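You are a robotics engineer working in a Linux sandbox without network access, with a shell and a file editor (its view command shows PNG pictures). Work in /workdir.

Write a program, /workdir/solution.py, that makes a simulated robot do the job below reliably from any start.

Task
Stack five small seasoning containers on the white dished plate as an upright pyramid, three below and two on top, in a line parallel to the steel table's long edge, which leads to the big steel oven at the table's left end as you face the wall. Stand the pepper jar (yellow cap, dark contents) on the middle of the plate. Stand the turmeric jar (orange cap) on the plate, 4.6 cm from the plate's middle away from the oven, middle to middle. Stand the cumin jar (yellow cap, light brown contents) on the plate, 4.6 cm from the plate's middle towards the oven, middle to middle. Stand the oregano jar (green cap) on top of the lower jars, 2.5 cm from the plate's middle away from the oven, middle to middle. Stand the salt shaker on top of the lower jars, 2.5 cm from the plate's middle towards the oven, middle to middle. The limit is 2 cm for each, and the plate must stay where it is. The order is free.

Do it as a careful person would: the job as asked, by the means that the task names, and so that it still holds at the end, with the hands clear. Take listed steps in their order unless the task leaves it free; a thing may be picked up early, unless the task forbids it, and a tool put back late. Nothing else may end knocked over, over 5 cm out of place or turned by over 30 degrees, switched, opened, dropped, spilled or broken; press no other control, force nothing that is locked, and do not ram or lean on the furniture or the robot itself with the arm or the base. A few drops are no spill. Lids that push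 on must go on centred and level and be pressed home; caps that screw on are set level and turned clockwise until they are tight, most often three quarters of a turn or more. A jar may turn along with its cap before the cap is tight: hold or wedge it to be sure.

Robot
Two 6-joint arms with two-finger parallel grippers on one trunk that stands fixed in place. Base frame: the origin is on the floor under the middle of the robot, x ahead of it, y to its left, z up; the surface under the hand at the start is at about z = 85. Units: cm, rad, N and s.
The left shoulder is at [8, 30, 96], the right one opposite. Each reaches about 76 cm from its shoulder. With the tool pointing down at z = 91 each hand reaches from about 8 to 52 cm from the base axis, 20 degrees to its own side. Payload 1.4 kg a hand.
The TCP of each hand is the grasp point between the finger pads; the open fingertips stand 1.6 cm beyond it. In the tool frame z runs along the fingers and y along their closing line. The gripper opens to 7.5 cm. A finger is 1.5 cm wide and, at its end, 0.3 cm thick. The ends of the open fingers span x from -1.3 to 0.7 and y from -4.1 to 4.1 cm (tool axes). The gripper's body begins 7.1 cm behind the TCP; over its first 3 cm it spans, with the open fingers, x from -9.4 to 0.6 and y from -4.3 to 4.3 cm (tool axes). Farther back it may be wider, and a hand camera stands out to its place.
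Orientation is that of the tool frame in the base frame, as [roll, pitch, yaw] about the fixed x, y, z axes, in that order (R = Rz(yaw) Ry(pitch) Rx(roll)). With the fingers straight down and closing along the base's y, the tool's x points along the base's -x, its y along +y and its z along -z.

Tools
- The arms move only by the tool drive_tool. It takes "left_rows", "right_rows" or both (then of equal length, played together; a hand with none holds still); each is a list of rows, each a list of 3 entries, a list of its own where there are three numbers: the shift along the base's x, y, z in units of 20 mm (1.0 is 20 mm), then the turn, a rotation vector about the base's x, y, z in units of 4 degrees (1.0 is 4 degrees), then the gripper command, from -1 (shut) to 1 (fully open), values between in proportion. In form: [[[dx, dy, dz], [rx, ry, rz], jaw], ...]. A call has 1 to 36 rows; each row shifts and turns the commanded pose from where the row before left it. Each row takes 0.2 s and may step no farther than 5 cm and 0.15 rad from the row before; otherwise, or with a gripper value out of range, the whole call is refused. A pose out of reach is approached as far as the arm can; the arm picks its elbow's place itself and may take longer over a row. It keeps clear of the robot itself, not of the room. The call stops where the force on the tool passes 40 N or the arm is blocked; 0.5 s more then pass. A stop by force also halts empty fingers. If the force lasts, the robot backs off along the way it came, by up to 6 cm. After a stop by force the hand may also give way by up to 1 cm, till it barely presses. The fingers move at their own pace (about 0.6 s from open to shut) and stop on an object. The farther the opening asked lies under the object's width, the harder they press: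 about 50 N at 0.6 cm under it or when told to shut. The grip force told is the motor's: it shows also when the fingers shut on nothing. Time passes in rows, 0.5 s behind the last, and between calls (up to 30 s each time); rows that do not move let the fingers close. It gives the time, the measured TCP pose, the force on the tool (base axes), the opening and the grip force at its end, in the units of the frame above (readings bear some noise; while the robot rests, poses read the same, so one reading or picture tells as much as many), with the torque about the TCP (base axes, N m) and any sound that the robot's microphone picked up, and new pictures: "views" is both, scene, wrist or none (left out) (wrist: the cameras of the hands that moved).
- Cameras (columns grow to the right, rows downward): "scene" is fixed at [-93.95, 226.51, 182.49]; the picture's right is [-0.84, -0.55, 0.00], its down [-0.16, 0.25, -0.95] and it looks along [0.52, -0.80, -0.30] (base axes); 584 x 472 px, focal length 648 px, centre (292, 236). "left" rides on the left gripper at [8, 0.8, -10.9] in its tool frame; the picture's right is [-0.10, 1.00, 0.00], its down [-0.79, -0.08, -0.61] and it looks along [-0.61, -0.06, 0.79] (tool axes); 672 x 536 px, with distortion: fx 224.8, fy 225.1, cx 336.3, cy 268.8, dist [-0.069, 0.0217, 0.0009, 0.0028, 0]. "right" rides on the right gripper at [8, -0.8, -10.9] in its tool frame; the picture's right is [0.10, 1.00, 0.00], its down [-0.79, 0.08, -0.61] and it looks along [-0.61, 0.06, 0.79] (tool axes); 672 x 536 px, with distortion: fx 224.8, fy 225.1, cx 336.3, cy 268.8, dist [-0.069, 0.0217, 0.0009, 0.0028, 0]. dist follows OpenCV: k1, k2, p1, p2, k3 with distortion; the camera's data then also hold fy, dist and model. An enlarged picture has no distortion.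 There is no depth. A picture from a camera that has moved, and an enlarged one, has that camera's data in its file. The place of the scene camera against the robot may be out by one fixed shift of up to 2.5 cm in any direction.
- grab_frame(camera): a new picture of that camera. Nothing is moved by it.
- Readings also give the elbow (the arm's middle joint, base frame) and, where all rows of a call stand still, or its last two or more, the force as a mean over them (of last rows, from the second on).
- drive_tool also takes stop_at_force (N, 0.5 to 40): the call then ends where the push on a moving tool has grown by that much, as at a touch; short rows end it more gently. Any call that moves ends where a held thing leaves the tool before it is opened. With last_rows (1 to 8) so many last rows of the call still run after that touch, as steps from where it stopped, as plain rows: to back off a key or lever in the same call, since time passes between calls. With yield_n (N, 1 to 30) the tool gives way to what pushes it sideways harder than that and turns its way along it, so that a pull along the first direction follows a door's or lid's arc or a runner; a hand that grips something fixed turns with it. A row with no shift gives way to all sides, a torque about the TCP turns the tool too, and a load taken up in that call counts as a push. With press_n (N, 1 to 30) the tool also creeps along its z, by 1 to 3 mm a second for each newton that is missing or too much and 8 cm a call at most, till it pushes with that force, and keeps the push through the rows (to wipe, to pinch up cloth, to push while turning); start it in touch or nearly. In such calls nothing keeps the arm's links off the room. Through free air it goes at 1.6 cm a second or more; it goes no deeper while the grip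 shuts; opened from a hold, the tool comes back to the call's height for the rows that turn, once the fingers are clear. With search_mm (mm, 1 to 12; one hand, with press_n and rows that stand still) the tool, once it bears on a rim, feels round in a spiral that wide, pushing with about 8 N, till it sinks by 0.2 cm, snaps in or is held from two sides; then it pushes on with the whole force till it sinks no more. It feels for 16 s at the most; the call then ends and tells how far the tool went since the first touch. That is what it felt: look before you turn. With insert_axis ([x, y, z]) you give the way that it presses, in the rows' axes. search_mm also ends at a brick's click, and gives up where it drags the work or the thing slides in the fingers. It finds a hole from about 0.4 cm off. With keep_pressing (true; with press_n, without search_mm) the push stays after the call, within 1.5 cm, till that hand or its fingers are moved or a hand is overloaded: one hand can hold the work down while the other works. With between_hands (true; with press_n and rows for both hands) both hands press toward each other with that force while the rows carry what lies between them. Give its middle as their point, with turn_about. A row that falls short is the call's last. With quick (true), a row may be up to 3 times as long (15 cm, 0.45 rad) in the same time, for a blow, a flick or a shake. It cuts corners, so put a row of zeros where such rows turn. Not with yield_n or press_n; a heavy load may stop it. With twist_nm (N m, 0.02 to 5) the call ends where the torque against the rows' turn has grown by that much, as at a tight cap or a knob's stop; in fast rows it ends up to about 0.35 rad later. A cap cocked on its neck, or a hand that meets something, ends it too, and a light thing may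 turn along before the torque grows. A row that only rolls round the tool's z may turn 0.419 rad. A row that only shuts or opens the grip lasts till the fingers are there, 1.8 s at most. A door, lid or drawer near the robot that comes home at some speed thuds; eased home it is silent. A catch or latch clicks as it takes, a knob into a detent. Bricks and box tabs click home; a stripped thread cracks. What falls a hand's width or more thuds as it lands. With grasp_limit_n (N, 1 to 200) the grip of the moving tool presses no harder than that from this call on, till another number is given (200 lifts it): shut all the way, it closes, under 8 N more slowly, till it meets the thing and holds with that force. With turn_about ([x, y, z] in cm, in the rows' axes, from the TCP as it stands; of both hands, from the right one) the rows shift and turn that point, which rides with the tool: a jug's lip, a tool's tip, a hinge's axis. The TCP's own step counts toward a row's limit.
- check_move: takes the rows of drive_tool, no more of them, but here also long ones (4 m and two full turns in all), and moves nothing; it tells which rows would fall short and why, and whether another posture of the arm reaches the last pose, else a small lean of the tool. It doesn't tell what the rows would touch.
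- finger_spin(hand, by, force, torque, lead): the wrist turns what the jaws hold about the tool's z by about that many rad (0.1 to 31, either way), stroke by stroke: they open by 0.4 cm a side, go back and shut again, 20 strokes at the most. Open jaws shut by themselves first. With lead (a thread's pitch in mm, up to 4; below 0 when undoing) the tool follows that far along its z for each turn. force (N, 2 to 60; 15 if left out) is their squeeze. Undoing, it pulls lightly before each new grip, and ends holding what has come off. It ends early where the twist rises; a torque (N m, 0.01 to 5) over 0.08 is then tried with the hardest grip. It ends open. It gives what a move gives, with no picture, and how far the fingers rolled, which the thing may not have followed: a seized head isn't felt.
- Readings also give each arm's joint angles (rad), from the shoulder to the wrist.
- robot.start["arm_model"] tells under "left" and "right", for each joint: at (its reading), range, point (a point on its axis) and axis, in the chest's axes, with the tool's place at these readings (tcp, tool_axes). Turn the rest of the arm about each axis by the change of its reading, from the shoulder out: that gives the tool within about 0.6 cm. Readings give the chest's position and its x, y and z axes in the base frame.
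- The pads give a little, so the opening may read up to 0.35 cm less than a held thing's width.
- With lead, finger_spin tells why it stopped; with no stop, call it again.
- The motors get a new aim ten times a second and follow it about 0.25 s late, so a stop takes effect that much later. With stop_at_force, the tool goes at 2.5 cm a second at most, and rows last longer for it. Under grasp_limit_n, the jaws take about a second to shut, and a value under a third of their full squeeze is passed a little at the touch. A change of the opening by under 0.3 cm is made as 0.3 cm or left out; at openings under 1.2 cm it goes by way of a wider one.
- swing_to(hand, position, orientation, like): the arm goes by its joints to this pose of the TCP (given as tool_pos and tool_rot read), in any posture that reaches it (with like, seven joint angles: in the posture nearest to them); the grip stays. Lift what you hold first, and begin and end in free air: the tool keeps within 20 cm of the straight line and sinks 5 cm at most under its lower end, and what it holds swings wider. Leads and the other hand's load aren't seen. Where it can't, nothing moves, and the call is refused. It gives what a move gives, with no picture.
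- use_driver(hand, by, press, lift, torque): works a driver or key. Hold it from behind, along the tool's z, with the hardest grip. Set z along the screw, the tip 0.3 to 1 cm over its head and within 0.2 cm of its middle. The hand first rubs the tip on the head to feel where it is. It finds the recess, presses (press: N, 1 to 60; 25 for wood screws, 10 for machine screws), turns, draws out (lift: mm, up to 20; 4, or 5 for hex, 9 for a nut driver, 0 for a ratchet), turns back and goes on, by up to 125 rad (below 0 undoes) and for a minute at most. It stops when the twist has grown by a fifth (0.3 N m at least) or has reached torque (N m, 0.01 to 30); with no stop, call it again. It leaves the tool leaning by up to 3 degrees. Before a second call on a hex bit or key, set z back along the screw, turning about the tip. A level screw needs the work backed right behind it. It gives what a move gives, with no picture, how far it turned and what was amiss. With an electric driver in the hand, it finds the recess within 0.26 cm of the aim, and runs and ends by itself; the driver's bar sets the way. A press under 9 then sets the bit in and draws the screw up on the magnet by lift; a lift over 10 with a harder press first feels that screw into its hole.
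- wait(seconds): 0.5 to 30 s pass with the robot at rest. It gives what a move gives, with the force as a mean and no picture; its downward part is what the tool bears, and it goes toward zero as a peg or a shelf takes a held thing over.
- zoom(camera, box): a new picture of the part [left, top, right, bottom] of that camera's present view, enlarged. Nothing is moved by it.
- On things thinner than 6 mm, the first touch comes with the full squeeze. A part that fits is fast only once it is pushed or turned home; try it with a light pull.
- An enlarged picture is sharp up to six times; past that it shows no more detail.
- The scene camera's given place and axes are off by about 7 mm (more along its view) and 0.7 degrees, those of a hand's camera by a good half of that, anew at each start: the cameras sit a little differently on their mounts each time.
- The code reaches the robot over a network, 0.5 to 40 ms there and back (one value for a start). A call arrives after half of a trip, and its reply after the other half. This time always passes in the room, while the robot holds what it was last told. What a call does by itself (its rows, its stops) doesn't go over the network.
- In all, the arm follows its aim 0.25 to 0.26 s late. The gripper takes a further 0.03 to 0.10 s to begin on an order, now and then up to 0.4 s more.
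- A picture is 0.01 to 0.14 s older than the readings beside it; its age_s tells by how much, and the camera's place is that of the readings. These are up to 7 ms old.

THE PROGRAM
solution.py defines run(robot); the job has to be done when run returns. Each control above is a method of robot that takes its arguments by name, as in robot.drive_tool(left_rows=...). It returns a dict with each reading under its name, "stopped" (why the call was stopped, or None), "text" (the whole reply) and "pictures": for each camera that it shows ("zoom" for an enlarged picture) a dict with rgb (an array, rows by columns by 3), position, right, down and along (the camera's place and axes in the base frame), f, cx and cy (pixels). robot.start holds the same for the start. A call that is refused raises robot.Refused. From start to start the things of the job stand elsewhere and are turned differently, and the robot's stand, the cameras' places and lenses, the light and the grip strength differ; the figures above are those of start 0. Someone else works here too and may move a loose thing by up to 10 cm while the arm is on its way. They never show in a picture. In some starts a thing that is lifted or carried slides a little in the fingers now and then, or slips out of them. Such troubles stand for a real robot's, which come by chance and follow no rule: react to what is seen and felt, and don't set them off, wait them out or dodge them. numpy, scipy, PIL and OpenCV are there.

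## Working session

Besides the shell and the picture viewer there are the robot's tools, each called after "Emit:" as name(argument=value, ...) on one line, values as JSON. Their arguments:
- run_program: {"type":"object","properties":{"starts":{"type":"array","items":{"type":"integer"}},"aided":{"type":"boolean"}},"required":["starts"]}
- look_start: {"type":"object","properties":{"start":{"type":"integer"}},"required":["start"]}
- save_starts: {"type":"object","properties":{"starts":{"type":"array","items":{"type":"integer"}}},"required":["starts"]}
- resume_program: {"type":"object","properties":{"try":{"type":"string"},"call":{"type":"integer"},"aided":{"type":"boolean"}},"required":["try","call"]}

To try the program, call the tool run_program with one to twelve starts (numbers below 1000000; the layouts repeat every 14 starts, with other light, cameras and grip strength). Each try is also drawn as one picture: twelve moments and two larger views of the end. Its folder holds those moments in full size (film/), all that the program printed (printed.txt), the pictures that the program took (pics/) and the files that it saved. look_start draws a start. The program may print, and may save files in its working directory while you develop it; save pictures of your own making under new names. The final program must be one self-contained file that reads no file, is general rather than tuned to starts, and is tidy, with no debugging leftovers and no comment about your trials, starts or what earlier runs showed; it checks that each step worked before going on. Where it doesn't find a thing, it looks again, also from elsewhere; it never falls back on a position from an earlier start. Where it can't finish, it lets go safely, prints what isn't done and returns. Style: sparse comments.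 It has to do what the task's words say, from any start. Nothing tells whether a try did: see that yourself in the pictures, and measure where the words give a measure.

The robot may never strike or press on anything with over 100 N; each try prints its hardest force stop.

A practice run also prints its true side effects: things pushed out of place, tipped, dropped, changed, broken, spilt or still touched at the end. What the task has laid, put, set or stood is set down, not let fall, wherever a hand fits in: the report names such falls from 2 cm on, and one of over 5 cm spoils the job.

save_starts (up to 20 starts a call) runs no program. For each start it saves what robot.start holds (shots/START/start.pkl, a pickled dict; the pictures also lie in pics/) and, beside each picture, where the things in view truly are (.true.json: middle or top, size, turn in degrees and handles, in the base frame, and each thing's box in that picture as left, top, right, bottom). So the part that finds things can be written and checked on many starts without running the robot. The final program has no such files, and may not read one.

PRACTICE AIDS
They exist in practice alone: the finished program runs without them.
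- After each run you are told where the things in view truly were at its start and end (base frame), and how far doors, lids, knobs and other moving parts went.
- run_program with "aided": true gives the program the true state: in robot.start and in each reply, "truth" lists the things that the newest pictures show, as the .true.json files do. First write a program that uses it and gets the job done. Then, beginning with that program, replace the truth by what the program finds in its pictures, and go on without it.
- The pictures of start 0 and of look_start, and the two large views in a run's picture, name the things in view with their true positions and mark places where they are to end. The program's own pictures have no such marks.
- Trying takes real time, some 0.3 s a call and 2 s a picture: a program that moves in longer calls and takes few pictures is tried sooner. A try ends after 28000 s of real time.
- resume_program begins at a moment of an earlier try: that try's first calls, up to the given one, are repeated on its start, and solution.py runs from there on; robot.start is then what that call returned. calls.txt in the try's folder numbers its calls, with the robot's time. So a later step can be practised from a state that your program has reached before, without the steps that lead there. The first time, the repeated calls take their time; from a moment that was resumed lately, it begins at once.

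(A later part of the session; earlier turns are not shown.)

View /tmp/m_scene.png

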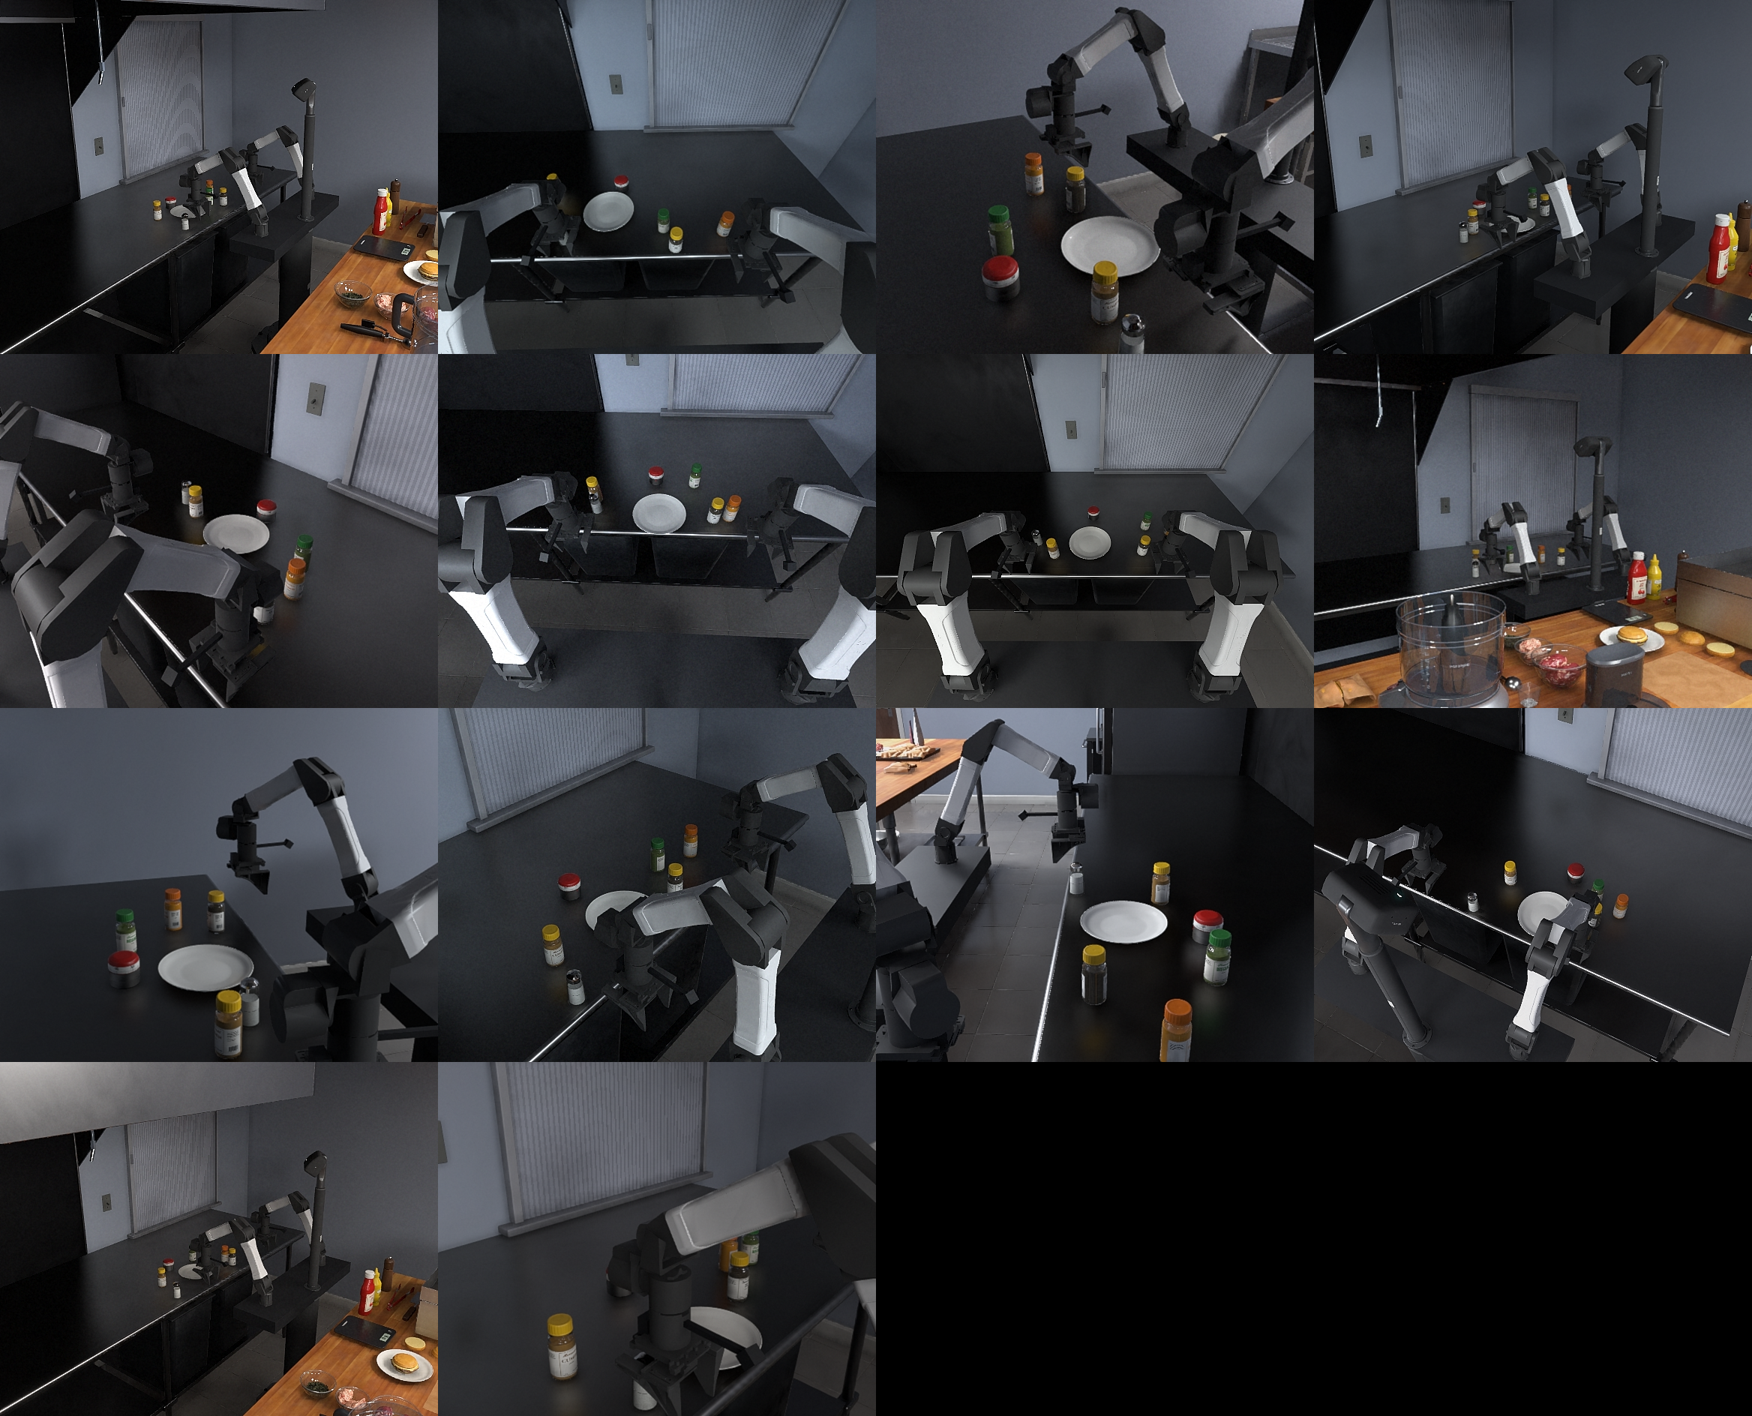

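View /tmp/m_left.png

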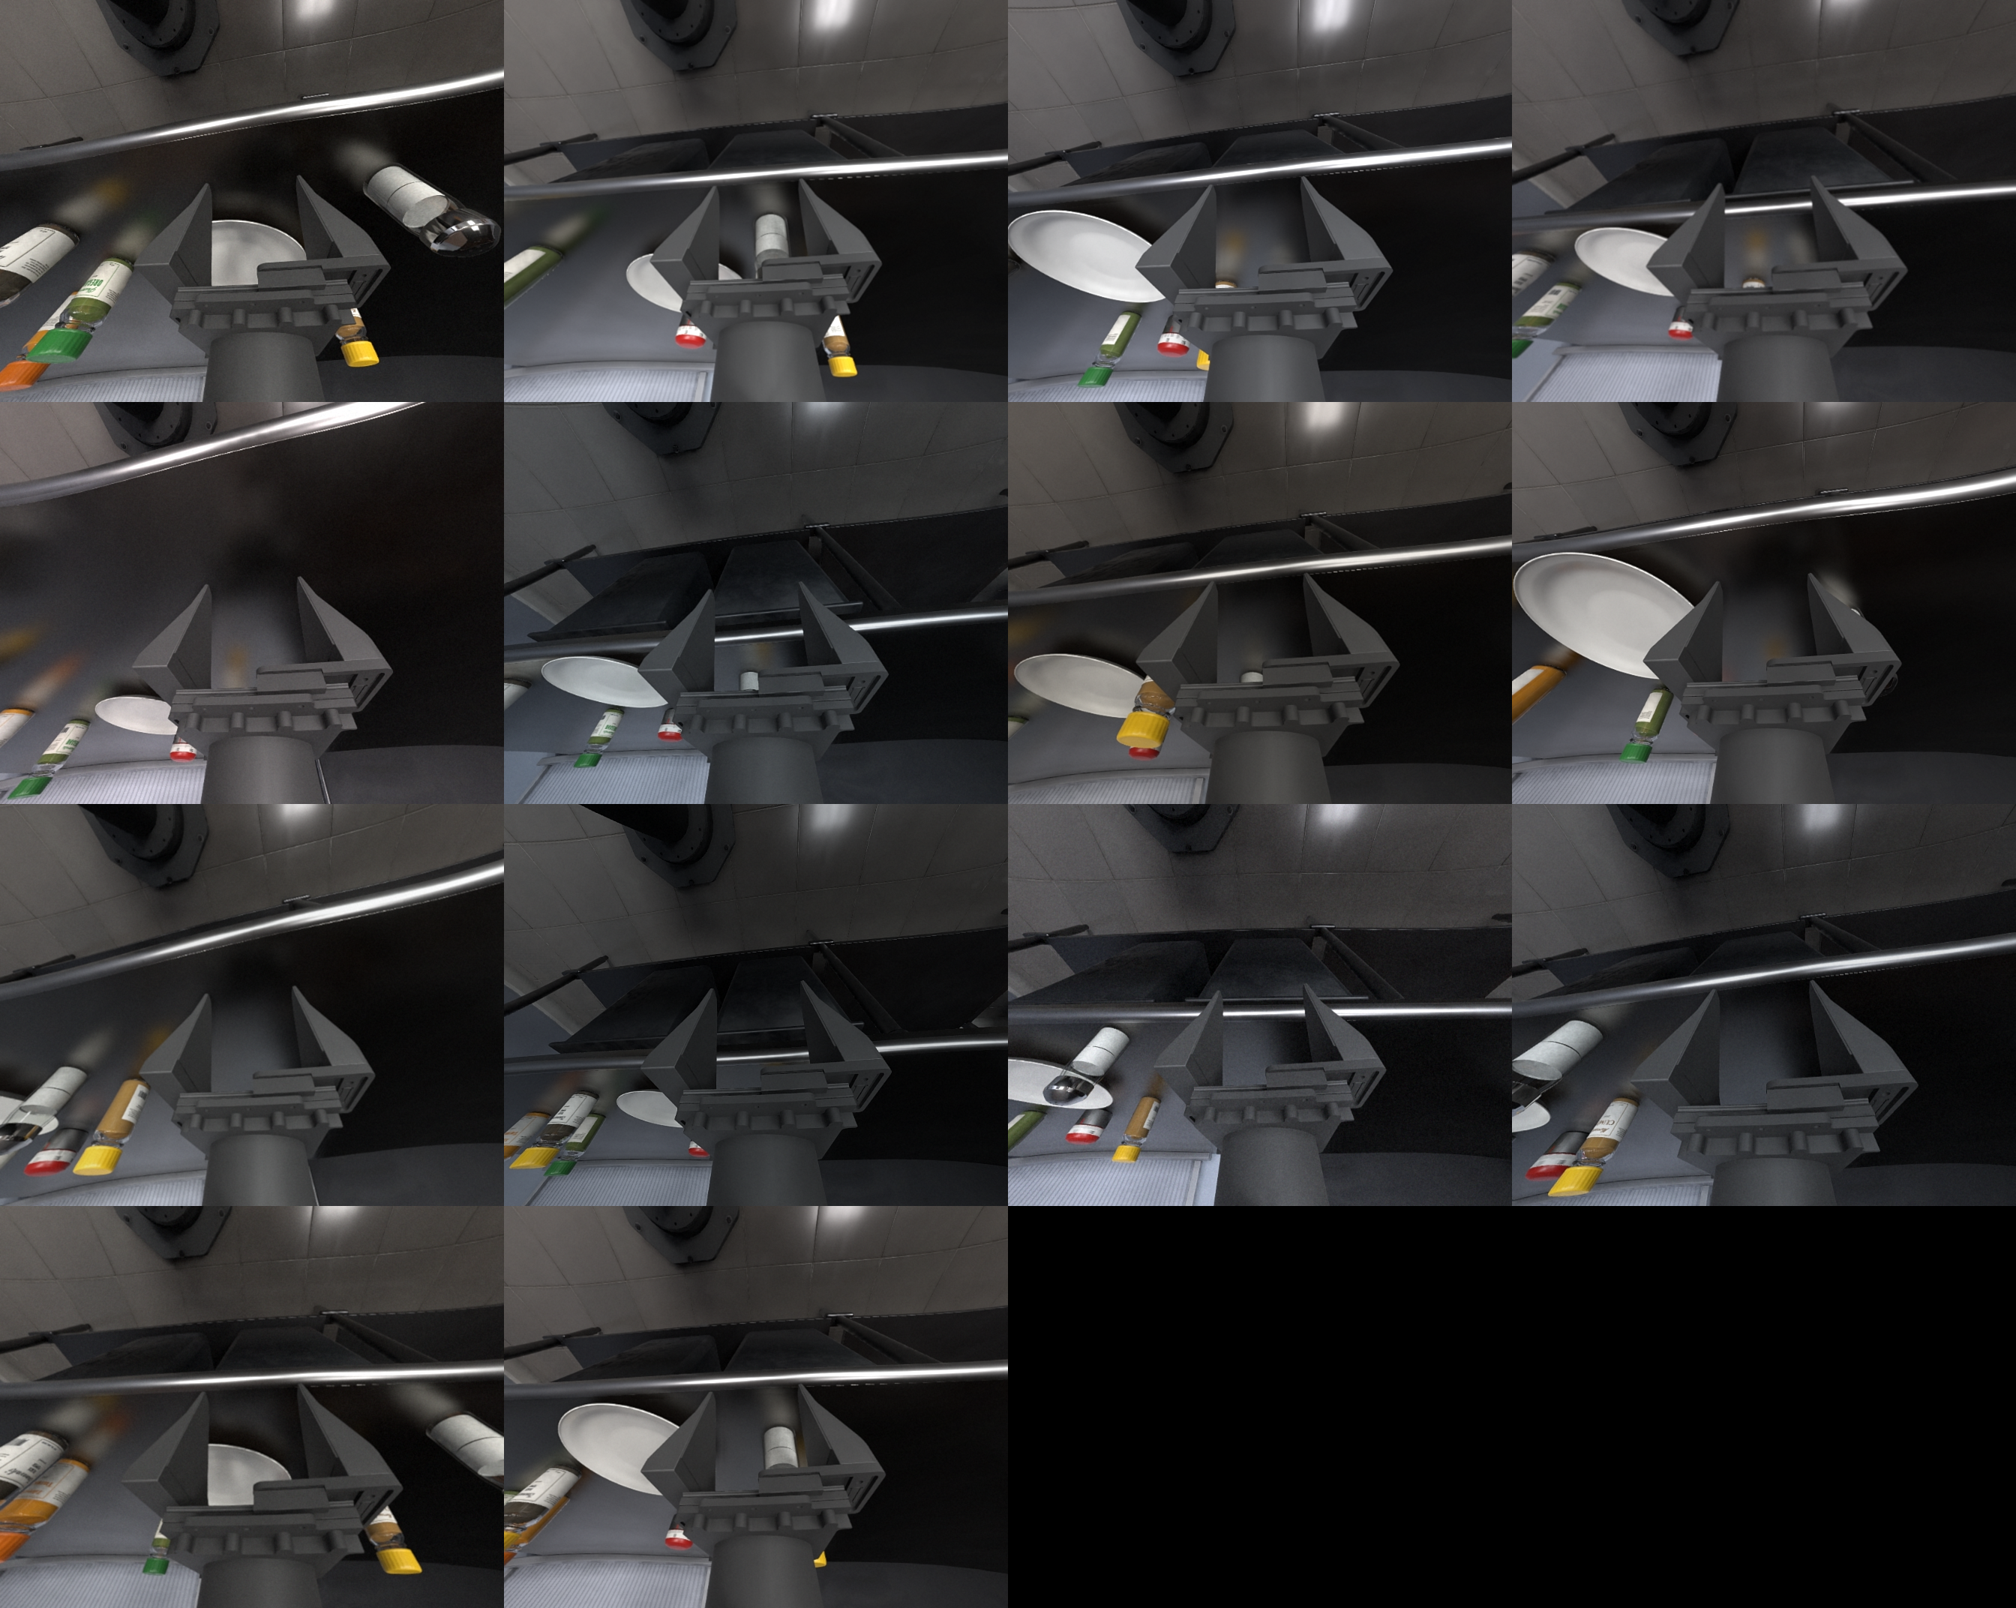

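```bash
cd /workdir; cat > k0.py <<'E'
import pickle, numpy as np
from scipy.spatial.transform import Rotation as Ro
np.set_printoptions(precision=3,suppress=True,linewidth=160)
for s in range(14):
    st=pickle.load(open(f'shots/{s}/start.pkl','rb'))
    for h in ['left','right']:
        R=Ro.from_euler('xyz',st[h+'_tool_rot']).as_matrix(); p=np.array(st[h+'_tool_pos'])
        c=st['pictures'][h]
        print(s,h,R.T@(c['position']-p),R.T@c['along'],R.T@c['right'],c['f'],c['cx'],c['cy'],st[h+'_joint angles'],st['chest position'])
E
python3 k0.py; cat shots/0/pics/000_left.true.json
```

```text
0 left [  7.956   0.646 -11.037] [-0.609 -0.061  0.791] [-0.098  0.995  0.001] 224.8 336.3 268.8 [0.003, 0.464, 0.0, 1.628, 1.04, 1.58, -0.003] [-0.0, 0.01, 95.99]
0 right [  7.966  -0.841 -11.03 ] [-0.61   0.059  0.791] [ 0.096  0.995 -0.001] 224.8 336.3 268.8 [-0.002, 0.468, 0.0, 1.63, 1.047, 1.566, -0.005] [-0.0, 0.01, 95.99]
1 left [  7.957   0.608 -11.026] [-0.609 -0.06   0.791] [-0.097  0.995  0.002] 224.8 336.3 268.8 [0.003, 0.466, 0.0, 1.627, 1.04, 1.564, -0.005] [0.01, -0.02, 96.0]
1 right [  7.961  -0.836 -11.044] [-0.609  0.06   0.791] [0.098 0.995 0.   ] 224.8 336.3 268.8 [0.002, 0.14, 0.0, 2.066, 0.932, 1.566, -0.003] [0.01, -0.02, 96.0]
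2 left [  7.952   0.616 -11.059] [-0.609 -0.058  0.791] [-0.095  0.995  0.   ] 224.8 336.3 268.8 [0.005, 0.464, 0.0, 1.625, 1.04, 1.576, -0.005] [0.0, -0.01, 96.02]
2 right [  7.982  -0.849 -11.083] [-0.609  0.06   0.791] [0.1   0.995 0.001] 224.8 336.3 268.8 [0.0, 0.466, 0.0, 1.63, 1.044, 1.564, -0.005] [0.0, -0.01, 96.02]
3 left [  7.945   0.598 -11.033] [-0.61  -0.059  0.79 ] [-0.096  0.995 -0.   ] 224.8 336.3 268.8 [0.002, 0.464, 0.0, 1.618, 1.079, 1.564, -0.005] [0.01, -0.0, 96.02]
3 right [  7.998  -0.849 -11.055] [-0.611  0.061  0.79 ] [ 0.098  0.995 -0.001] 224.8 336.3 268.8 [-0.002, 0.136, 0.0, 2.066, 0.934, 1.566, -0.005] [0.01, -0.0, 96.02]
4 left [  7.945   0.598 -11.055] [-0.609 -0.059  0.791] [-0.098  0.995 -0.001] 224.8 336.3 268.8 [0.009, 0.464, 0.0, 1.63, 1.045, 1.566, -0.005] [0.0, 0.01, 96.01]
4 right [  8.002  -0.824 -11.049] [-0.611  0.06   0.79 ] [ 0.097  0.995 -0.001] 224.8 336.3 268.8 [0.005, 0.138, 0.0, 2.068, 0.937, 1.566, -0.005] [0.0, 0.01, 96.01]
5 left [  7.941   0.633 -11.042] [-0.608 -0.059  0.792] [-0.098  0.995 -0.001] 224.8 336.3 268.8 [0.007, 0.463, 0.0, 1.62, 1.073, 1.576, -0.005] [0.01, -0.0, 95.99]
5 right [  7.987  -0.869 -11.052] [-0.609  0.06   0.791] [ 0.097  0.995 -0.001] 224.8 336.3 268.8 [-0.003, 0.466, 0.0, 1.623, 1.056, 1.564, -0.007] [0.01, -0.0, 95.99]
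6 left [  7.994   0.606 -11.004] [-0.61 -0.06  0.79] [-0.098  0.995  0.001] 224.8 336.3 268.8 [0.007, 0.466, 0.0, 1.625, 1.047, 1.564, -0.003] [-0.01, 0.01, 96.0]
6 right [  7.976  -0.828 -11.062] [-0.61   0.058  0.79 ] [0.095 0.995 0.001] 224.8 336.3 268.8 [0.003, 0.464, 0.0, 1.628, 1.038, 1.581, -0.005] [-0.01, 0.01, 96.0]
7 left [  7.941   0.598 -11.022] [-0.61  -0.058  0.79 ] [-0.098  0.995 -0.003] 224.8 336.3 268.8 [0.0, 0.464, 0.0, 1.628, 1.045, 1.578, -0.005] [0.0, 0.02, 96.01]
7 right [  7.97   -0.792 -11.044] [-0.61   0.059  0.79 ] [ 0.096  0.995 -0.001] 224.8 336.3 268.8 [-0.005, 0.466, 0.0, 1.63, 1.045, 1.58, -0.003] [0.0, 0.02, 96.01]
8 left [  7.971   0.644 -11.043] [-0.61  -0.059  0.79 ] [-0.097  0.995  0.   ] 224.8 336.3 268.8 [0.007, 0.464, 0.0, 1.628, 1.042, 1.583, -0.005] [0.0, 0.0, 96.0]
8 right [  7.984  -0.841 -11.045] [-0.61   0.061  0.79 ] [ 0.099  0.995 -0.001] 224.8 336.3 268.8 [-0.944, 0.436, 0.0, 1.67, 1.035, 1.567, -0.941] [0.0, 0.0, 96.0]
9 left [  7.986   0.613 -11.06 ] [-0.61  -0.059  0.79 ] [-0.097  0.995 -0.001] 224.8 336.3 268.8 [0.007, 0.136, 0.0, 2.065, 0.939, 1.566, -0.003] [-0.01, -0.01, 96.0]
9 right [  7.98   -0.849 -11.065] [-0.61  0.06  0.79] [ 0.098  0.995 -0.   ] 224.8 336.3 268.8 [0.002, 0.464, 0.0, 1.628, 1.044, 1.576, -0.005] [-0.01, -0.01, 96.0]
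10 left [  7.961   0.6   -11.021] [-0.61  -0.059  0.79 ] [-0.098  0.995 -0.001] 224.8 336.3 268.8 [-0.002, 0.466, 0.0, 1.627, 1.049, 1.569, -0.003] [0.02, -0.0, 96.01]
10 right [  7.999  -0.828 -11.055] [-0.61  0.06  0.79] [0.098 0.995 0.   ] 224.8 336.3 268.8 [-0.834, 0.461, 0.0, 1.627, 1.038, 1.576, -0.829] [0.02, -0.0, 96.01]
11 left [  7.938   0.633 -11.059] [-0.608 -0.06   0.792] [-0.097  0.995  0.   ] 224.8 336.3 268.8 [-0.002, 0.459, 0.0, 1.627, 1.042, 1.576, -0.005] [0.01, 0.0, 96.0]
11 right [  7.995  -0.828 -11.055] [-0.609  0.059  0.791] [0.097 0.995 0.   ] 224.8 336.3 268.8 [-0.007, 0.466, 0.0, 1.63, 1.042, 1.58, -0.005] [0.01, 0.0, 96.0]
12 left [  7.971   0.635 -11.059] [-0.61  -0.061  0.79 ] [-0.099  0.995  0.001] 224.8 336.3 268.8 [-0.003, 0.466, 0.0, 1.628, 1.049, 1.573, -0.005] [0.0, -0.0, 96.0]
12 right [  8.015  -0.824 -11.064] [-0.611  0.058  0.789] [0.095 0.995 0.   ] 224.8 336.3 268.8 [0.005, 0.468, 0.0, 1.628, 1.04, 1.566, -0.005] [0.0, -0.0, 96.0]
13 left [  7.925   0.617 -11.036] [-0.607 -0.059  0.792] [-0.095  0.995  0.001] 224.8 336.3 268.8 [0.005, 0.466, 0.0, 1.628, 1.044, 1.564, -0.005] [-0.01, -0.01, 95.99]
13 right [  7.984  -0.856 -11.053] [-0.608  0.061  0.791] [ 0.1    0.995 -0.   ] 224.8 336.3 268.8 [-0.003, 0.468, 0.0, 1.63, 1.047, 1.578, -0.005] [-0.01, -0.01, 95.99]
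{"time_s": 0.0, "things": [{"name": "spice jar", "centre": [44.0, 4.5, 90.0], "size": [4.3, 4.3, 10.0], "yaw": -90.0, "tilt": 0, "foot_top_z": [85.0, 95.0], "box": [-12, 297, 106, 419]}, {"name": "side plate", "centre": [53.3, 25.6, 86.0], "size": [20.0, 19.7, 2.0], "yaw": -90.0, "tilt": 0, "foot_top_z": [85.0, 87.0], "box": [281, 293, 409, 382]}, {"name": "spice jar", "centre": [59.0, -4.0, 90.0], "size": [4.3, 4.3, 10.0], "yaw": 7.0, "tilt": 0, "foot_top_z": [85.0, 95.0], "box": [20, 387, 106, 482]}, {"name": "spice jar", "centre": [62.8, 40.6, 90.0], "size": [4.3, 4.3, 10.0], "yaw": -97.0, "tilt": 0, "foot_top_z": [85.0, 95.0], "box": [446, 410, 491, 460]}, {"name": "spice jar", "centre": [51.2, 8.2, 90.0], "size": [4.3, 4.3, 10.0], "yaw": -87.0, "tilt": 0, "foot_top_z": [85.0, 95.0], "box": [72, 341, 182, 447]}, {"name": "steel table top", "top": [56.6, 45.0, 85.0], "size": [220.0, 36.0], "yaw": -90.0}, {"name": "salt shaker", "centre": [42.5, 43.3, 89.4], "size": [4.2, 4.2, 8.8], "yaw": 77.0, "tilt": 0, "foot_top_z": [85.0, 93.8], "box": [483, 216, 669, 344]}, {"name": "lid", "centre": [51.2, 8.2, 94.4], "size": [3.9, 3.9, 1.8], "yaw": -87.0, "tilt": 0, "foot_top_z": [93.5, 95.3], "box": [32, 437, 124, 489]}, {"name": "lid", "centre": [62.8, 40.6, 94.4], "size": [3.9, 3.9, 1.8], "yaw": -97.0, "tilt": 0, "foot_top_z": [93.5, 95.3], "box": [454, 455, 505, 489]}, {"name": "lid", "centre": [44.0, 4.5, 94.4], "size": [3.9, 3.9, 1.8], "yaw": -90.0, "tilt": 0, "foot_top_z": [93.5, 95.3]}, {"name": "dial", "centre": [68.0, 22.5, 89.8], "moves": "turns", "axis": [0.0, 0.0, -1.0], "pivot": [68.0, 22.5, 88.9], "now": 0.0, "shut_open": [0.0, 355.0]}, {"name": "kitchen timer", "centre": [68.0, 22.5, 86.7], "size": [6.2, 6.2, 3.4], "yaw": -90.0, "tilt": 0, "foot_top_z": [85.0, 88.4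]}, {"name": "box lid", "centre": [67.6, 33.0, 72.0], "size": [37.5, 53.5, 2.4], "yaw": -90.0, "tilt": 0, "foot_top_z": [70.8, 73.2]}, {"name": "lid", "centre": [59.0, -4.0, 94.4], "size": [3.9, 3.9, 1.8], "yaw": 7.0, "tilt": 0, "foot_top_z": [93.5, 95.3], "box": [-25, 476, 69, 529]}, {"name": "box lid", "centre": [67.6, -11.0, 72.0], "size": [37.5, 53.5, 2.4], "yaw": -90.0, "tilt": 0, "foot_top_z": [70.8, 73.2]}]}
```

Emit:
look_start(start=10)

```text
time_s: 0.0
left_tool_pos: [39.67, 30.08, 88.53]
left_tool_rot: [-3.14, 0.0, 3.14]
left_ft_force: [-0.6, -0.3, -0.7]
left_torque: [0.0, 0.03, -0.01]
left_width: 7.49
left_finger_force: 0.0
left_joint angles: [-0.002, 0.466, 0.0, 1.627, 1.049, 1.569, -0.003]
left_elbow: [19.9, 30.0, 119.61]
right_tool_pos: [27.32, -58.48, 88.72]
right_tool_rot: [-3.126, 0.007, 3.136]
right_ft_force: [-0.1, 0.1, -0.4]
right_torque: [-0.01, 0.0, 0.0]
right_width: 7.49
right_finger_force: 0.0
right_joint angles: [-0.834, 0.461, 0.0, 1.627, 1.038, 1.576, -0.829]
right_elbow: [15.22, -40.21, 119.71]
chest position: [0.02, -0.0, 96.01]
chest axes: [[1.0, 0.0, 0.0], [0.0, 1.0, 0.0], [0.0, 0.0, 1.0]]
pictures: runs/002_start10/pics/000_scene.png, runs/002_start10/pics/000_right.png, runs/002_start10/pics/000_left.png
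```

View /workdir/runs/002_start10/pics/000_scene.png

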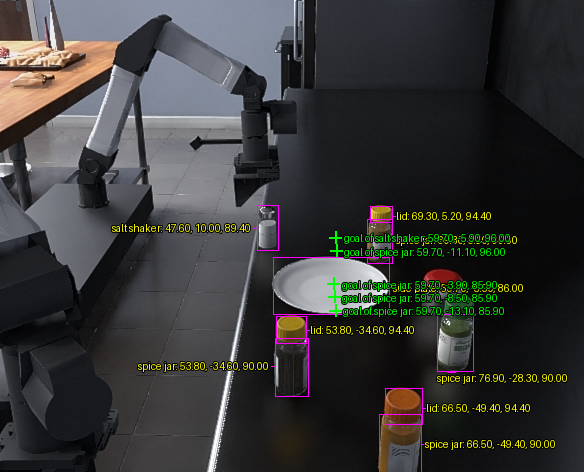

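```bash
mkdir -p /workdir/dev; cd /workdir; cat > dev/elib.py <<'E'
import pickle, time
import numpy as np
from scipy.spatial.transform import Rotation as Ro
np.set_printoptions(precision=2, suppress=True, linewidth=170)

def tool_axes(pitch, heading):
    """pitch from straight down, heading about z (degrees)"""
    return Ro.from_euler('z', heading, degrees=True).as_matrix() @ Ro.from_euler('y', -pitch, degrees=True).as_matrix() @ np.diag([-1., 1, -1])

class X:
    def __init__(s, robot):
        s.r = robot; s.last = robot.start; s.log = []
        s.cmd = {h: s.pose(h) for h in ('left', 'right')}
        s.jaw = {'left': 1., 'right': 1.}
    def pose(s, h, d=None):
        d = d or s.last
        return np.array(d[h+'_tool_pos']), Ro.from_euler('xyz', d[h+'_tool_rot']).as_matrix()
    def rows(s, h, p, R, step=2.5, turn=0.1, n=None):
        p0, R0 = s.cmd[h]
        d = np.array(p, float)-p0; w = Ro.from_matrix(R@R0.T).as_rotvec()
        n = n or max(1, int(np.ceil(max(np.linalg.norm(d)/step, np.linalg.norm(w)/turn))))
        s.cmd[h] = (np.array(p, float), R)
        return [[list(d/n/2), list(np.degrees(w)/n/4), s.jaw[h]]]*n
    def go(s, h, p, R=None, step=2.5, tag='', **kw):
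        if R is None: R = s.cmd[h][1]
        rows = s.rows(h, p, R, step)
        while rows:
            s.last = s.r.drive_tool(**{h+'_rows': rows[:36]}, **kw); rows = rows[36:]
        s.report(h, tag)
        return s.last
    def report(s, h, tag=''):
        q, Q = s.pose(h); p, R = s.cmd[h]
        print(tag, h, 't', s.last['time_s'], 'cmd', p, 'err', q-p, 'rot', np.degrees(Ro.from_matrix(Q@R.T).as_rotvec()), 'F', s.last[h+'_ft_force'], 'w', s.last[h+'_width'], s.last[h+'_finger_force'], s.last['stopped'] or '')
    def snap(s, tag, cam, box=None):
        d = s.r.grab_frame(camera=cam) if box is None else s.r.zoom(camera=cam, box=list(box))
        s.log.append(dict(tag=tag, cam=cam, box=box, reply={k: v for k, v in d.items()}, last={k: v for k, v in s.last.items() if k != 'pictures'}))
        return d
    def save(s):
        pickle.dump(dict(start=s.r.start, log=s.log), open('log.pkl', 'wb'))
E
cat dev/elib.py > solution.py; cat >> solution.py <<'E'

def run(robot):
    x = X(robot)
    d = x.snap('grip', 'scene', [170, 60, 330, 230])
    print(d['text']); print(list(d.keys())); print({k: v for k, v in d['pictures']['zoom'].items() if k != 'rgb'}, d['pictures']['zoom']['rgb'].shape)
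    x.snap('salt', 'scene', [225, 190, 322, 268])
    x.snap('pepper', 'scene', [240, 310, 350, 400])
    x.snap('plate', 'scene', [265, 230, 400, 335])
    for h, sg in (('left', 1), ('right', -1)):
        p, R = x.cmd[h]
        x.go(h, p+[0, 0, 22], tag='up')
        x.go(h, p+[0, 0, 22], tag='same')
        x.go(h, [40, 25*sg, 120], tool_axes(30, -15*sg), tag='survey')
        print(x.last['text'])
        x.snap('survey', h)
    h = 'left'
    for i in range(6):
        x.go(h, x.cmd[h][0]+[0.2, 0, 0], tag='x+')
    for i in range(6):
        x.go(h, x.cmd[h][0]+[0, 0.2, 0], tag='y+')
    for i in range(6):
        x.go(h, x.cmd[h][0]+[0, -0.2, 0], tag='y-')
    for i in range(6):
        x.go(h, x.cmd[h][0]+[0, 0, -0.2], tag='z-')
    for i in range(6):
        x.go(h, x.cmd[h][0]+[0, 0, 0.2], tag='z+')
    x.go(h, [58, 25, 100], tool_axes(70, 0), tag='level')
    x.snap('level', 'left'); x.snap('level', 'scene')
    x.snap('level', 'scene', [170, 80, 350, 230])
    print(robot.check_move(left_rows=[[[15, 0, 0], [0, 0, 0], 1]])['text'])
    x.save()
E
```

```text
(no output)
```

Emit:
run_program(starts=[10], aided=true)

```text
start 10: the program ran to its end; ended at 36 s after 47 calls; force stops 0; side effects: none; picture: runs/003_start10/film.png
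truly, at the start (base frame, cm): spice jar middle [53.8, -34.6, 90.0], turned 179.0 degrees; side plate middle [59.7, -8.5, 86.0], turned -90.0 degrees; spice jar middle [66.5, -49.4, 90.0], turned 90.0 degrees; spice jar middle [69.3, 5.2, 90.0], turned 91.0 degrees; spice jar middle [76.9, -28.3, 90.0], turned 24.0 degrees; steel table top top [66.6, 45.0, 85.0], turned -90.0 degrees; salt shaker middle [47.6, 10.0, 89.4], turned 97.0 degrees; lid middle [53.8, -34.6, 94.4], turned 179.0 degrees; lid middle [69.3, 5.2, 94.4], turned 91.0 degrees; lid middle [66.5, -49.4, 94.4], turned 90.0 degrees; box lid middle [77.6, 33.0, 72.0], turned -90.0 degrees
truly, at the end (base frame, cm): spice jar middle [53.8, -34.6, 90.0], turned 179.0 degrees; side plate middle [59.7, -8.5, 86.0], turned -90.0 degrees; spice jar middle [66.5, -49.4, 90.0], turned 90.0 degrees; spice jar middle [69.3, 5.2, 90.0], turned 91.0 degrees; spice jar middle [76.9, -28.3, 90.0], turned 24.0 degrees; steel table top top [66.6, 45.0, 85.0], turned -90.0 degrees; salt shaker middle [47.6, 10.0, 89.4], turned 97.0 degrees; lid middle [69.3, 5.2, 94.4], turned 91.0 degrees; lid middle [53.8, -34.6, 94.4], turned 179.0 degrees; lid middle [66.5, -49.4, 94.4], turned 90.0 degrees; lid middle [76.9, -28.3, 94.4], turned 24.0 degrees; dial middle [78.0, -12.9, 89.8], turned to 0.0 degrees (shut 0.0, open 355.0); kitchen timer middle [78.0, -12.9, 86.7], turned -90.0 degrees
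truly, parts that move: dial turns from 0 (shut) to 355 (open) degrees: 0 at the start, 0 to 0 on the way, 0 at the end
9.7 cmd [ 41.2  26.2 120. ] err [-0.07 -0.18 -9.63] rot [ 0.07 -0.04  0.23] F [-1.4, -1.2, 0.1] w 7.49 0.0 
y- left t 20.6 cmd [ 41.2  26.  120. ] err [-0.1  -0.11 -9.63] rot [ 0.06 -0.1   0.17] F [1.0, 0.3, 0.9] w 7.49 0.1 
y- left t 21.4 cmd [ 41.2  25.8 120. ] err [-0.11  0.04 -9.63] rot [ 0.06 -0.1   0.06] F [-0.2, 0.9, -0.6] w 7.49 0.1 
y- left t 22.1 cmd [ 41.2  25.6 120. ] err [-0.11  0.15 -9.63] rot [-0.04 -0.07  0.11] F [-2.8, 1.0, -1.6] w 7.49 0.0 
y- left t 22.9 cmd [ 41.2  25.4 120. ] err [-0.17 -0.03 -9.6 ] rot [-0.19 -0.03  0.02] F [-0.3, 0.8, 0.8] w 7.49 0.1 
y- left t 23.6 cmd [ 41.2  25.2 120. ] err [-0.16  0.09 -9.62] rot [-0.24 -0.02 -0.01] F [-1.4, 1.5, -1.4] w 7.49 0.2 
y- left t 24.4 cmd [ 41.2  25.  120. ] err [-0.2   0.05 -9.63] rot [-0.27  0.05 -0.03] F [-3.9, 1.2, -3.3] w 7.49 0.1 
z- left t 25.1 cmd [ 41.2  25.  119.8] err [-0.13 -0.03 -9.39] rot [-0.25 -0.25  0.02] F [0.3, 1.2, 1.9] w 7.49 0.2 
z- left t 25.9 cmd [ 41.2  25.  119.6] err [-0.1  -0.04 -9.45] rot [-0.29 -0.01 -0.09] F [1.6, 0.9, 1.8] w 7.49 0.0 
z- left t 26.6 cmd [ 41.2  25.  119.4] err [-0.07 -0.05 -9.63] rot [-0.19  0.38  0.02] F [1.7, 1.8, 2.2] w 7.49 0.2 
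z- left t 27.4 cmd [ 41.2  25.  119.2] err [-0.03 -0.03 -9.83] rot [-0.24  0.57 -0.03] F [3.5, 0.3, 3.2] w 7.49 0.1 
z- left t 28.1 cmd [ 41.2  25.  119. ] err [-0.   -0.03 -9.87] rot [-0.24  0.57 -0.03] F [4.2, 0.5, 2.9] w 7.49 0.1 
z- left t 28.9 cmd [ 41.2  25.  118.8] err [ 0.01 -0.07 -9.86] rot [-0.2   0.51 -0.  ] F [4.4, 0.0, 5.0] w 7.49 0.1 
z+ left t 29.6 cmd [ 41.2  25.  119. ] err [ -0.    -0.08 -10.05] rot [-0.2   0.51 -0.  ] F [2.1, 0.1, 0.1] w 7.49 0.1 
z+ left t 30.4 cmd [ 41.2  25.  119.2] err [ -0.02  -0.04 -10.07] rot [-0.23  0.39  0.11] F [-3.8, 1.4, -4.2] w 7.49 0.1 
z+ left t 31.1 cmd [ 41.2  25.  119.4] err [-0.01 -0.06 -9.9 ] rot [-0.26  0.1   0.02] F [-3.3, 0.1, -3.5] w 7.49 0.1 
z+ left t 31.9 cmd [ 41.2  25.  119.6] err [-0.02 -0.05 -9.73] rot [-0.3  -0.24  0.05] F [-2.8, 0.7, -4.2] w 7.49 0.0 
z+ left t 32.6 cmd [ 41.2  25.  119.8] err [-0.1  -0.04 -9.69] rot [-0.27 -0.31  0.08] F [-3.7, 0.4, -2.9] w 7.49 0.0 
z+ left t 33.3 cmd [ 41.2  25.  120. ] err [-0.11 -0.05 -9.64] rot [-0.3  -0.42  0.08] F [-3.7, 0.1, -3.7] w 7.49 0.0 
level left t 36.1 cmd [ 58.  25. 100.] err [ 0.12  0.14 -9.02] rot [ 0.11 -0.59 -0.13] F [-0.5, 0.9, 3.0] w 7.49 0.0 
left hand would fall short: row 1 (row 1: the arm is stretched; short by 8.0 cm and 0.0 rad; no clear posture reaches the last pose from here)
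```

```bash
cd /workdir; ls runs/003_start10 runs/003_start10/pics; head -75 runs/003_start10/printed.txt | cut -c1-420; head -12 runs/003_start10/calls.txt | cut -c1-200
```

```text
runs/003_start10:
calls.txt
film
film.png
log.pkl
pics
printed.txt
solution.py

runs/003_start10/pics:
000_left.json
000_left.png
000_right.json
000_right.png
000_scene.json
000_scene.png
001_zoom.json
001_zoom.png
002_zoom.json
002_zoom.png
003_zoom.json
003_zoom.png
004_zoom.json
004_zoom.png
008_left.json
008_left.png
013_right.json
013_right.png
050_left.json
050_left.png
051_scene.json
051_scene.png
052_zoom.json
052_zoom.png
2.78 times; it has an f, cx and cy of its own
['stopped', 'text', '2.78 times; it has an f, cx and cy of its own', 'truth', 'pictures']
{'position': array([  56.99, -104.99,  139.67]), 'right': array([1.  , 0.04, 0.  ]), 'down': array([ 0.02, -0.41, -0.91]), 'along': array([-0.03,  0.91, -0.41]), 'f': 1760.9, 'cx': 408.6, 'cy': 488.7, 'age_s': 0.03} (472, 584, 3)
up left t 2.0 cmd [ 39.67  30.08 110.53] err [ 0.02  0.05 -9.62] rot [-0.   -0.23  0.07] F [-3.9, -0.7, -1.8] w 7.49 0.2 
same left t 2.7 cmd [ 39.67  30.08 110.53] err [ 0.02  0.05 -9.62] rot [-0.   -0.23  0.07] F [-3.8, 0.5, -1.9] w 7.49 0.1 
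survey left t 4.5 cmd [ 40.  25. 120.] err [ 0.07  0.07 -9.76] rot [0.2  0.46 0.57] F [6.5, -0.3, 6.0] w 7.49 0.0 
time_s: 4.5
left_tool_pos: [40.07, 25.07, 110.24]
left_tool_rot: [3.14, 0.515, 2.889]
left_ft_force: [6.5, -0.3, 6.0]
left_torque: [0.04, 0.05, 0.02]
left_width: 7.49
left_finger_force: 0.0
left_joint angles: [0.129, 0.066, 0.0, 1.293, 1.271, 1.511, -0.108]
left_elbow: [9.69, 29.5, 122.31]
right_tool_pos: [27.32, -58.48, 88.72]
right_tool_rot: [-3.126, 0.007, 3.136]
right_ft_force: [1.0, -0.7, -0.2]
right_torque: [-0.01, 0.0, 0.02]
right_width: 7.49
right_finger_force: 0.0
right_joint angles: [-0.834, 0.461, 0.0, 1.627, 1.038, 1.578, -0.829]
right_elbow: [15.22, -40.21, 119.71]
left joints allow a turn about the tool's z of: [1.92, -2.269]
chest position: [0.02, -0.0, 96.01]
chest axes: [[1.0, 0.0, 0.0], [0.0, 1.0, 0.0], [0.0, 0.0, 1.0]]
up right t 6.4 cmd [ 27.32 -58.48 110.72] err [ 0.09  0.07 -9.4 ] rot [-0.23 -0.06 -0.06] F [-2.6, 4.7, -2.6] w 7.49 0.0 
same right t 7.1 cmd [ 27.32 -58.48 110.72] err [ 0.09  0.07 -9.4 ] rot [-0.23 -0.06 -0.06] F [-2.3, 3.2, -1.6] w 7.49 0.0 
survey right t 10.7 cmd [ 40. -25. 120.] err [-0.37 -0.06 -9.61] rot [-0.06  0.32  0.41] F [-7.0, -0.5, -6.8] w 7.49 0.1 
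time_s: 10.7
left_tool_pos: [40.08, 25.08, 110.24]
left_tool_rot: [3.14, 0.515, 2.889]
left_ft_force: [4.2, -0.2, 3.5]
left_torque: [0.03, 0.08, 0.02]
left_width: 7.49
left_finger_force: 0.2
left_joint angles: [0.129, 0.066, 0.0, 1.295, 1.269, 1.511, -0.108]
left_elbow: [9.69, 29.5, 122.31]
right_tool_pos: [39.63, -25.06, 110.39]
right_tool_rot: [3.141, 0.518, -2.873]
right_ft_force: [-7.0, -0.5, -6.8]
right_torque: [0.02, 0.03, 0.09]
right_width: 7.49
right_finger_force: 0.1
right_joint angles: [0.127, 0.049, 0.0, 1.306, 1.272, 1.501, -0.122]
right_elbow: [9.31, -29.61, 122.39]
right joints allow a turn about the tool's z of: [2.269, -1.92]
chest position: [0.02, -0.0, 96.01]
chest axes: [[1.0, 0.0, 0.0], [0.0, 1.0, 0.0], [0.0, 0.0, 1.0]]
x+ left t 11.4 cmd [ 40.2  25.  120. ] err [-0.11  0.11 -9.77] rot [0.2  0.46 0.69] F [-2.2, 0.1, -2.8] w 7.49 0.0 
x+ left t 12.2 cmd [ 40.4  25.  120. ] err [-0.3   0.08 -9.77] rot [0.28 0.55 0.6 ] F [-4.2, 1.8, -4.4] w 7.49 0.0 
x+ left t 12.9 cmd [ 40.6  25.  120. ] err [-0.32  0.11 -9.72] rot [0.16 0.29 0.52] F [-2.5, 0.1, -2.1] w 7.49 0.2 
x+ left t 13.7 cmd [ 40.8  25.  120. ] err [-0.31  0.05 -9.71] rot [0.16 0.29 0.52] F [-3.4, 0.7, -3.0] w 7.49 0.1 
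x+ left t 14.4 cmd [ 41.  25. 120.] err [-0.37  0.05 -9.68] rot [0.13 0.18 0.57] F [-2.6, 0.4, -1.9] w 7.49 0.1 
x+ left t 15.2 cmd [ 41.2  25.  120. ] err [-0.26  0.08 -9.69] rot [0.13 0.18 0.57] F [-3.6, 0.5, -3.4] w 7.49 0.0 
y+ left t 15.9 cmd [ 41.2  25.2 120. ] err [-0.26 -0.08 -9.68] rot [0.13 0.18 0.34] F [-2.4, -0.8, -3.1] w 7.49 0.0 
y+ left t 16.7 cmd [ 41.2  25.4 120. ] err [-0.17 -0.11 -9.64] rot [0.09 0.01 0.34] F [0.2, -0.6, 1.3] w 7.49 0.0 
y+ left t 17.4 cmd [ 41.2  25.6 120. ] err [-0.14 -0.15 -9.63] rot [0.09 0.01 0.34] F [-2.2, -1.1, -1.5] w 7.49 0.0 
y+ left t 18.2 cmd [ 41.2  25.8 120. ] err [-0.12 -0.2  -9.64] rot [0.09 0.01 0.34] F [-1.9, -0.6, -2.0] w 7.49 0.1 
y+ left t 18.9 cmd [ 41.2  26.  120. ] err [-0.1  -0.15 -9.63] rot [ 0.07 -0.04  0.23] F [-3.7, 0.7, -3.3] w 7.49 0.0 
y+ left t 19.7 cmd [ 41.2  26.2 120. ] err [-0.07 -0.18 -9.63] rot [ 0.07 -0.04  0.23] F [-1.4, -1.2, 0.1] w 7.49 0.0 
y- left t 20.6 cmd [ 41.2  26.  120. ] err [-0.1  -0.11 -9.63] rot [ 0.06 -0.1   0.17] F [1.0, 0.3, 0.9] w 7.49 0.1 
y- left t 21.4 cmd [ 41.2  25.8 120. ] err [-0.11  0.04 -9.63] rot [ 0.06 -0.1   0.06] F [-0.2, 0.9, -0.6] w 7.49 0.1 
y- left t 22.1 cmd [ 41.2  25.6 120. ] err [-0.11  0.15 -9.63] rot [-0.04 -0.07  0.11] F [-2.8, 1.0, -1.6] w 7.49 0.0 
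y- left t 22.9 cmd [ 41.2  25.4 120. ] err [-0.17 -0.03 -9.6 ] rot [-0.19 -0.03  0.02] F [-0.3, 0.8, 0.8] w 7.49 0.1 
y- left t 23.6 cmd [ 41.2  25.2 120. ] err [-0.16  0.09 -9.62] rot [-0.24 -0.02 -0.01] F [-1.4, 1.5, -1.4] w 7.49 0.2 
y- left t 24.4 cmd [ 41.2  25.  120. ] err [-0.2   0.05 -9.63] rot [-0.27  0.05 -0.03] F [-3.9, 1.2, -3.3] w 7.49 0.1 
z- left t 25.1 cmd [ 41.2  25.  119.8] err [-0.13 -0.03 -9.39] rot [-0.25 -0.25  0.02] F [0.3, 1.2, 1.9] w 7.49 0.2 
z- left t 25.9 cmd [ 41.2  25.  119.6] err [-0.1  -0.04 -9.45] rot [-0.29 -0.01 -0.09] F [1.6, 0.9, 1.8] w 7.49 0.0 
z- left t 26.6 cmd [ 41.2  25.  119.4] err [-0.07 -0.05 -9.63] rot [-0.19  0.38  0.02] F [1.7, 1.8, 2.2] w 7.49 0.2 
z- left t 27.4 cmd [ 41.2  25.  119.2] err [-0.03 -0.03 -9.83] rot [-0.24  0.57 -0.03] F [3.5, 0.3, 3.2] w 7.49 0.1 
z- left t 28.1 cmd [ 41.2  25.  119. ] err [-0.   -0.03 -9.87] rot [-0.24  0.57 -0.03] F [4.2, 0.5, 2.9] w 7.49 0.1 
z- left t 28.9 cmd [ 41.2  25.  118.8] err [ 0.01 -0.07 -9.86] rot [-0.2   0.51 -0.  ] F [4.4, 0.0, 5.0] w 7.49 0.1 
z+ left t 29.6 cmd [ 41.2  25.  119. ] err [ -0.    -0.08 -10.05] rot [-0.2   0.51 -0.  ] F [2.1, 0.1, 0.1] w 7.49 0.1 
z+ left t 30.4 cmd [ 41.2  25.  119.2] err [ -0.02  -0.04 -10.07] rot [-0.23  0.39  0.11] F [-3.8, 1.4, -4.2] w 7.49 0.1 
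1 0.1 s zoom
2 0.1 s zoom
3 0.1 s zoom
4 0.2 s zoom
5 2.0 s drive_tool
6 2.7 s drive_tool
7 4.5 s drive_tool
8 4.6 s grab_frame
9 6.4 s drive_tool
10 7.1 s drive_tool
11 10.7 s drive_tool
12 10.7 s grab_frame
```

```bash
cd /workdir; cat > dev/mont.py <<'E'
import sys
from PIL import Image
def mont(files, out, cols=3, scale=1.0):
    ims=[Image.open(f).convert('RGB') if isinstance(f,str) else Image.fromarray(f) for f in files]
    w=max(m.size[0] for m in ims); h=max(m.size[1] for m in ims)
    cols=min(cols,len(ims)); rows=(len(ims)+cols-1)//cols
    M=Image.new('RGB',(w*cols,h*rows))
    for i,m in enumerate(ims): M.paste(m,((i%cols)*w,(i//cols)*h))
    if scale!=1: M=M.resize((int(M.size[0]*scale),int(M.size[1]*scale)),Image.LANCZOS)
    M.save(out)
if __name__=='__main__':
    mont(sys.argv[4:],sys.argv[1],int(sys.argv[2]),float(sys.argv[3]))
E
P=runs/003_start10/pics; python3 dev/mont.py /tmp/a.png 3 1 $P/001_zoom.png $P/002_zoom.png $P/003_zoom.png $P/004_zoom.png $P/052_zoom.png $P/051_scene.png;  python3 dev/mont.py /tmp/b.png 3 1 $P/008_left.png $P/013_right.png $P/050_left.png
```

```text
(no output)
```

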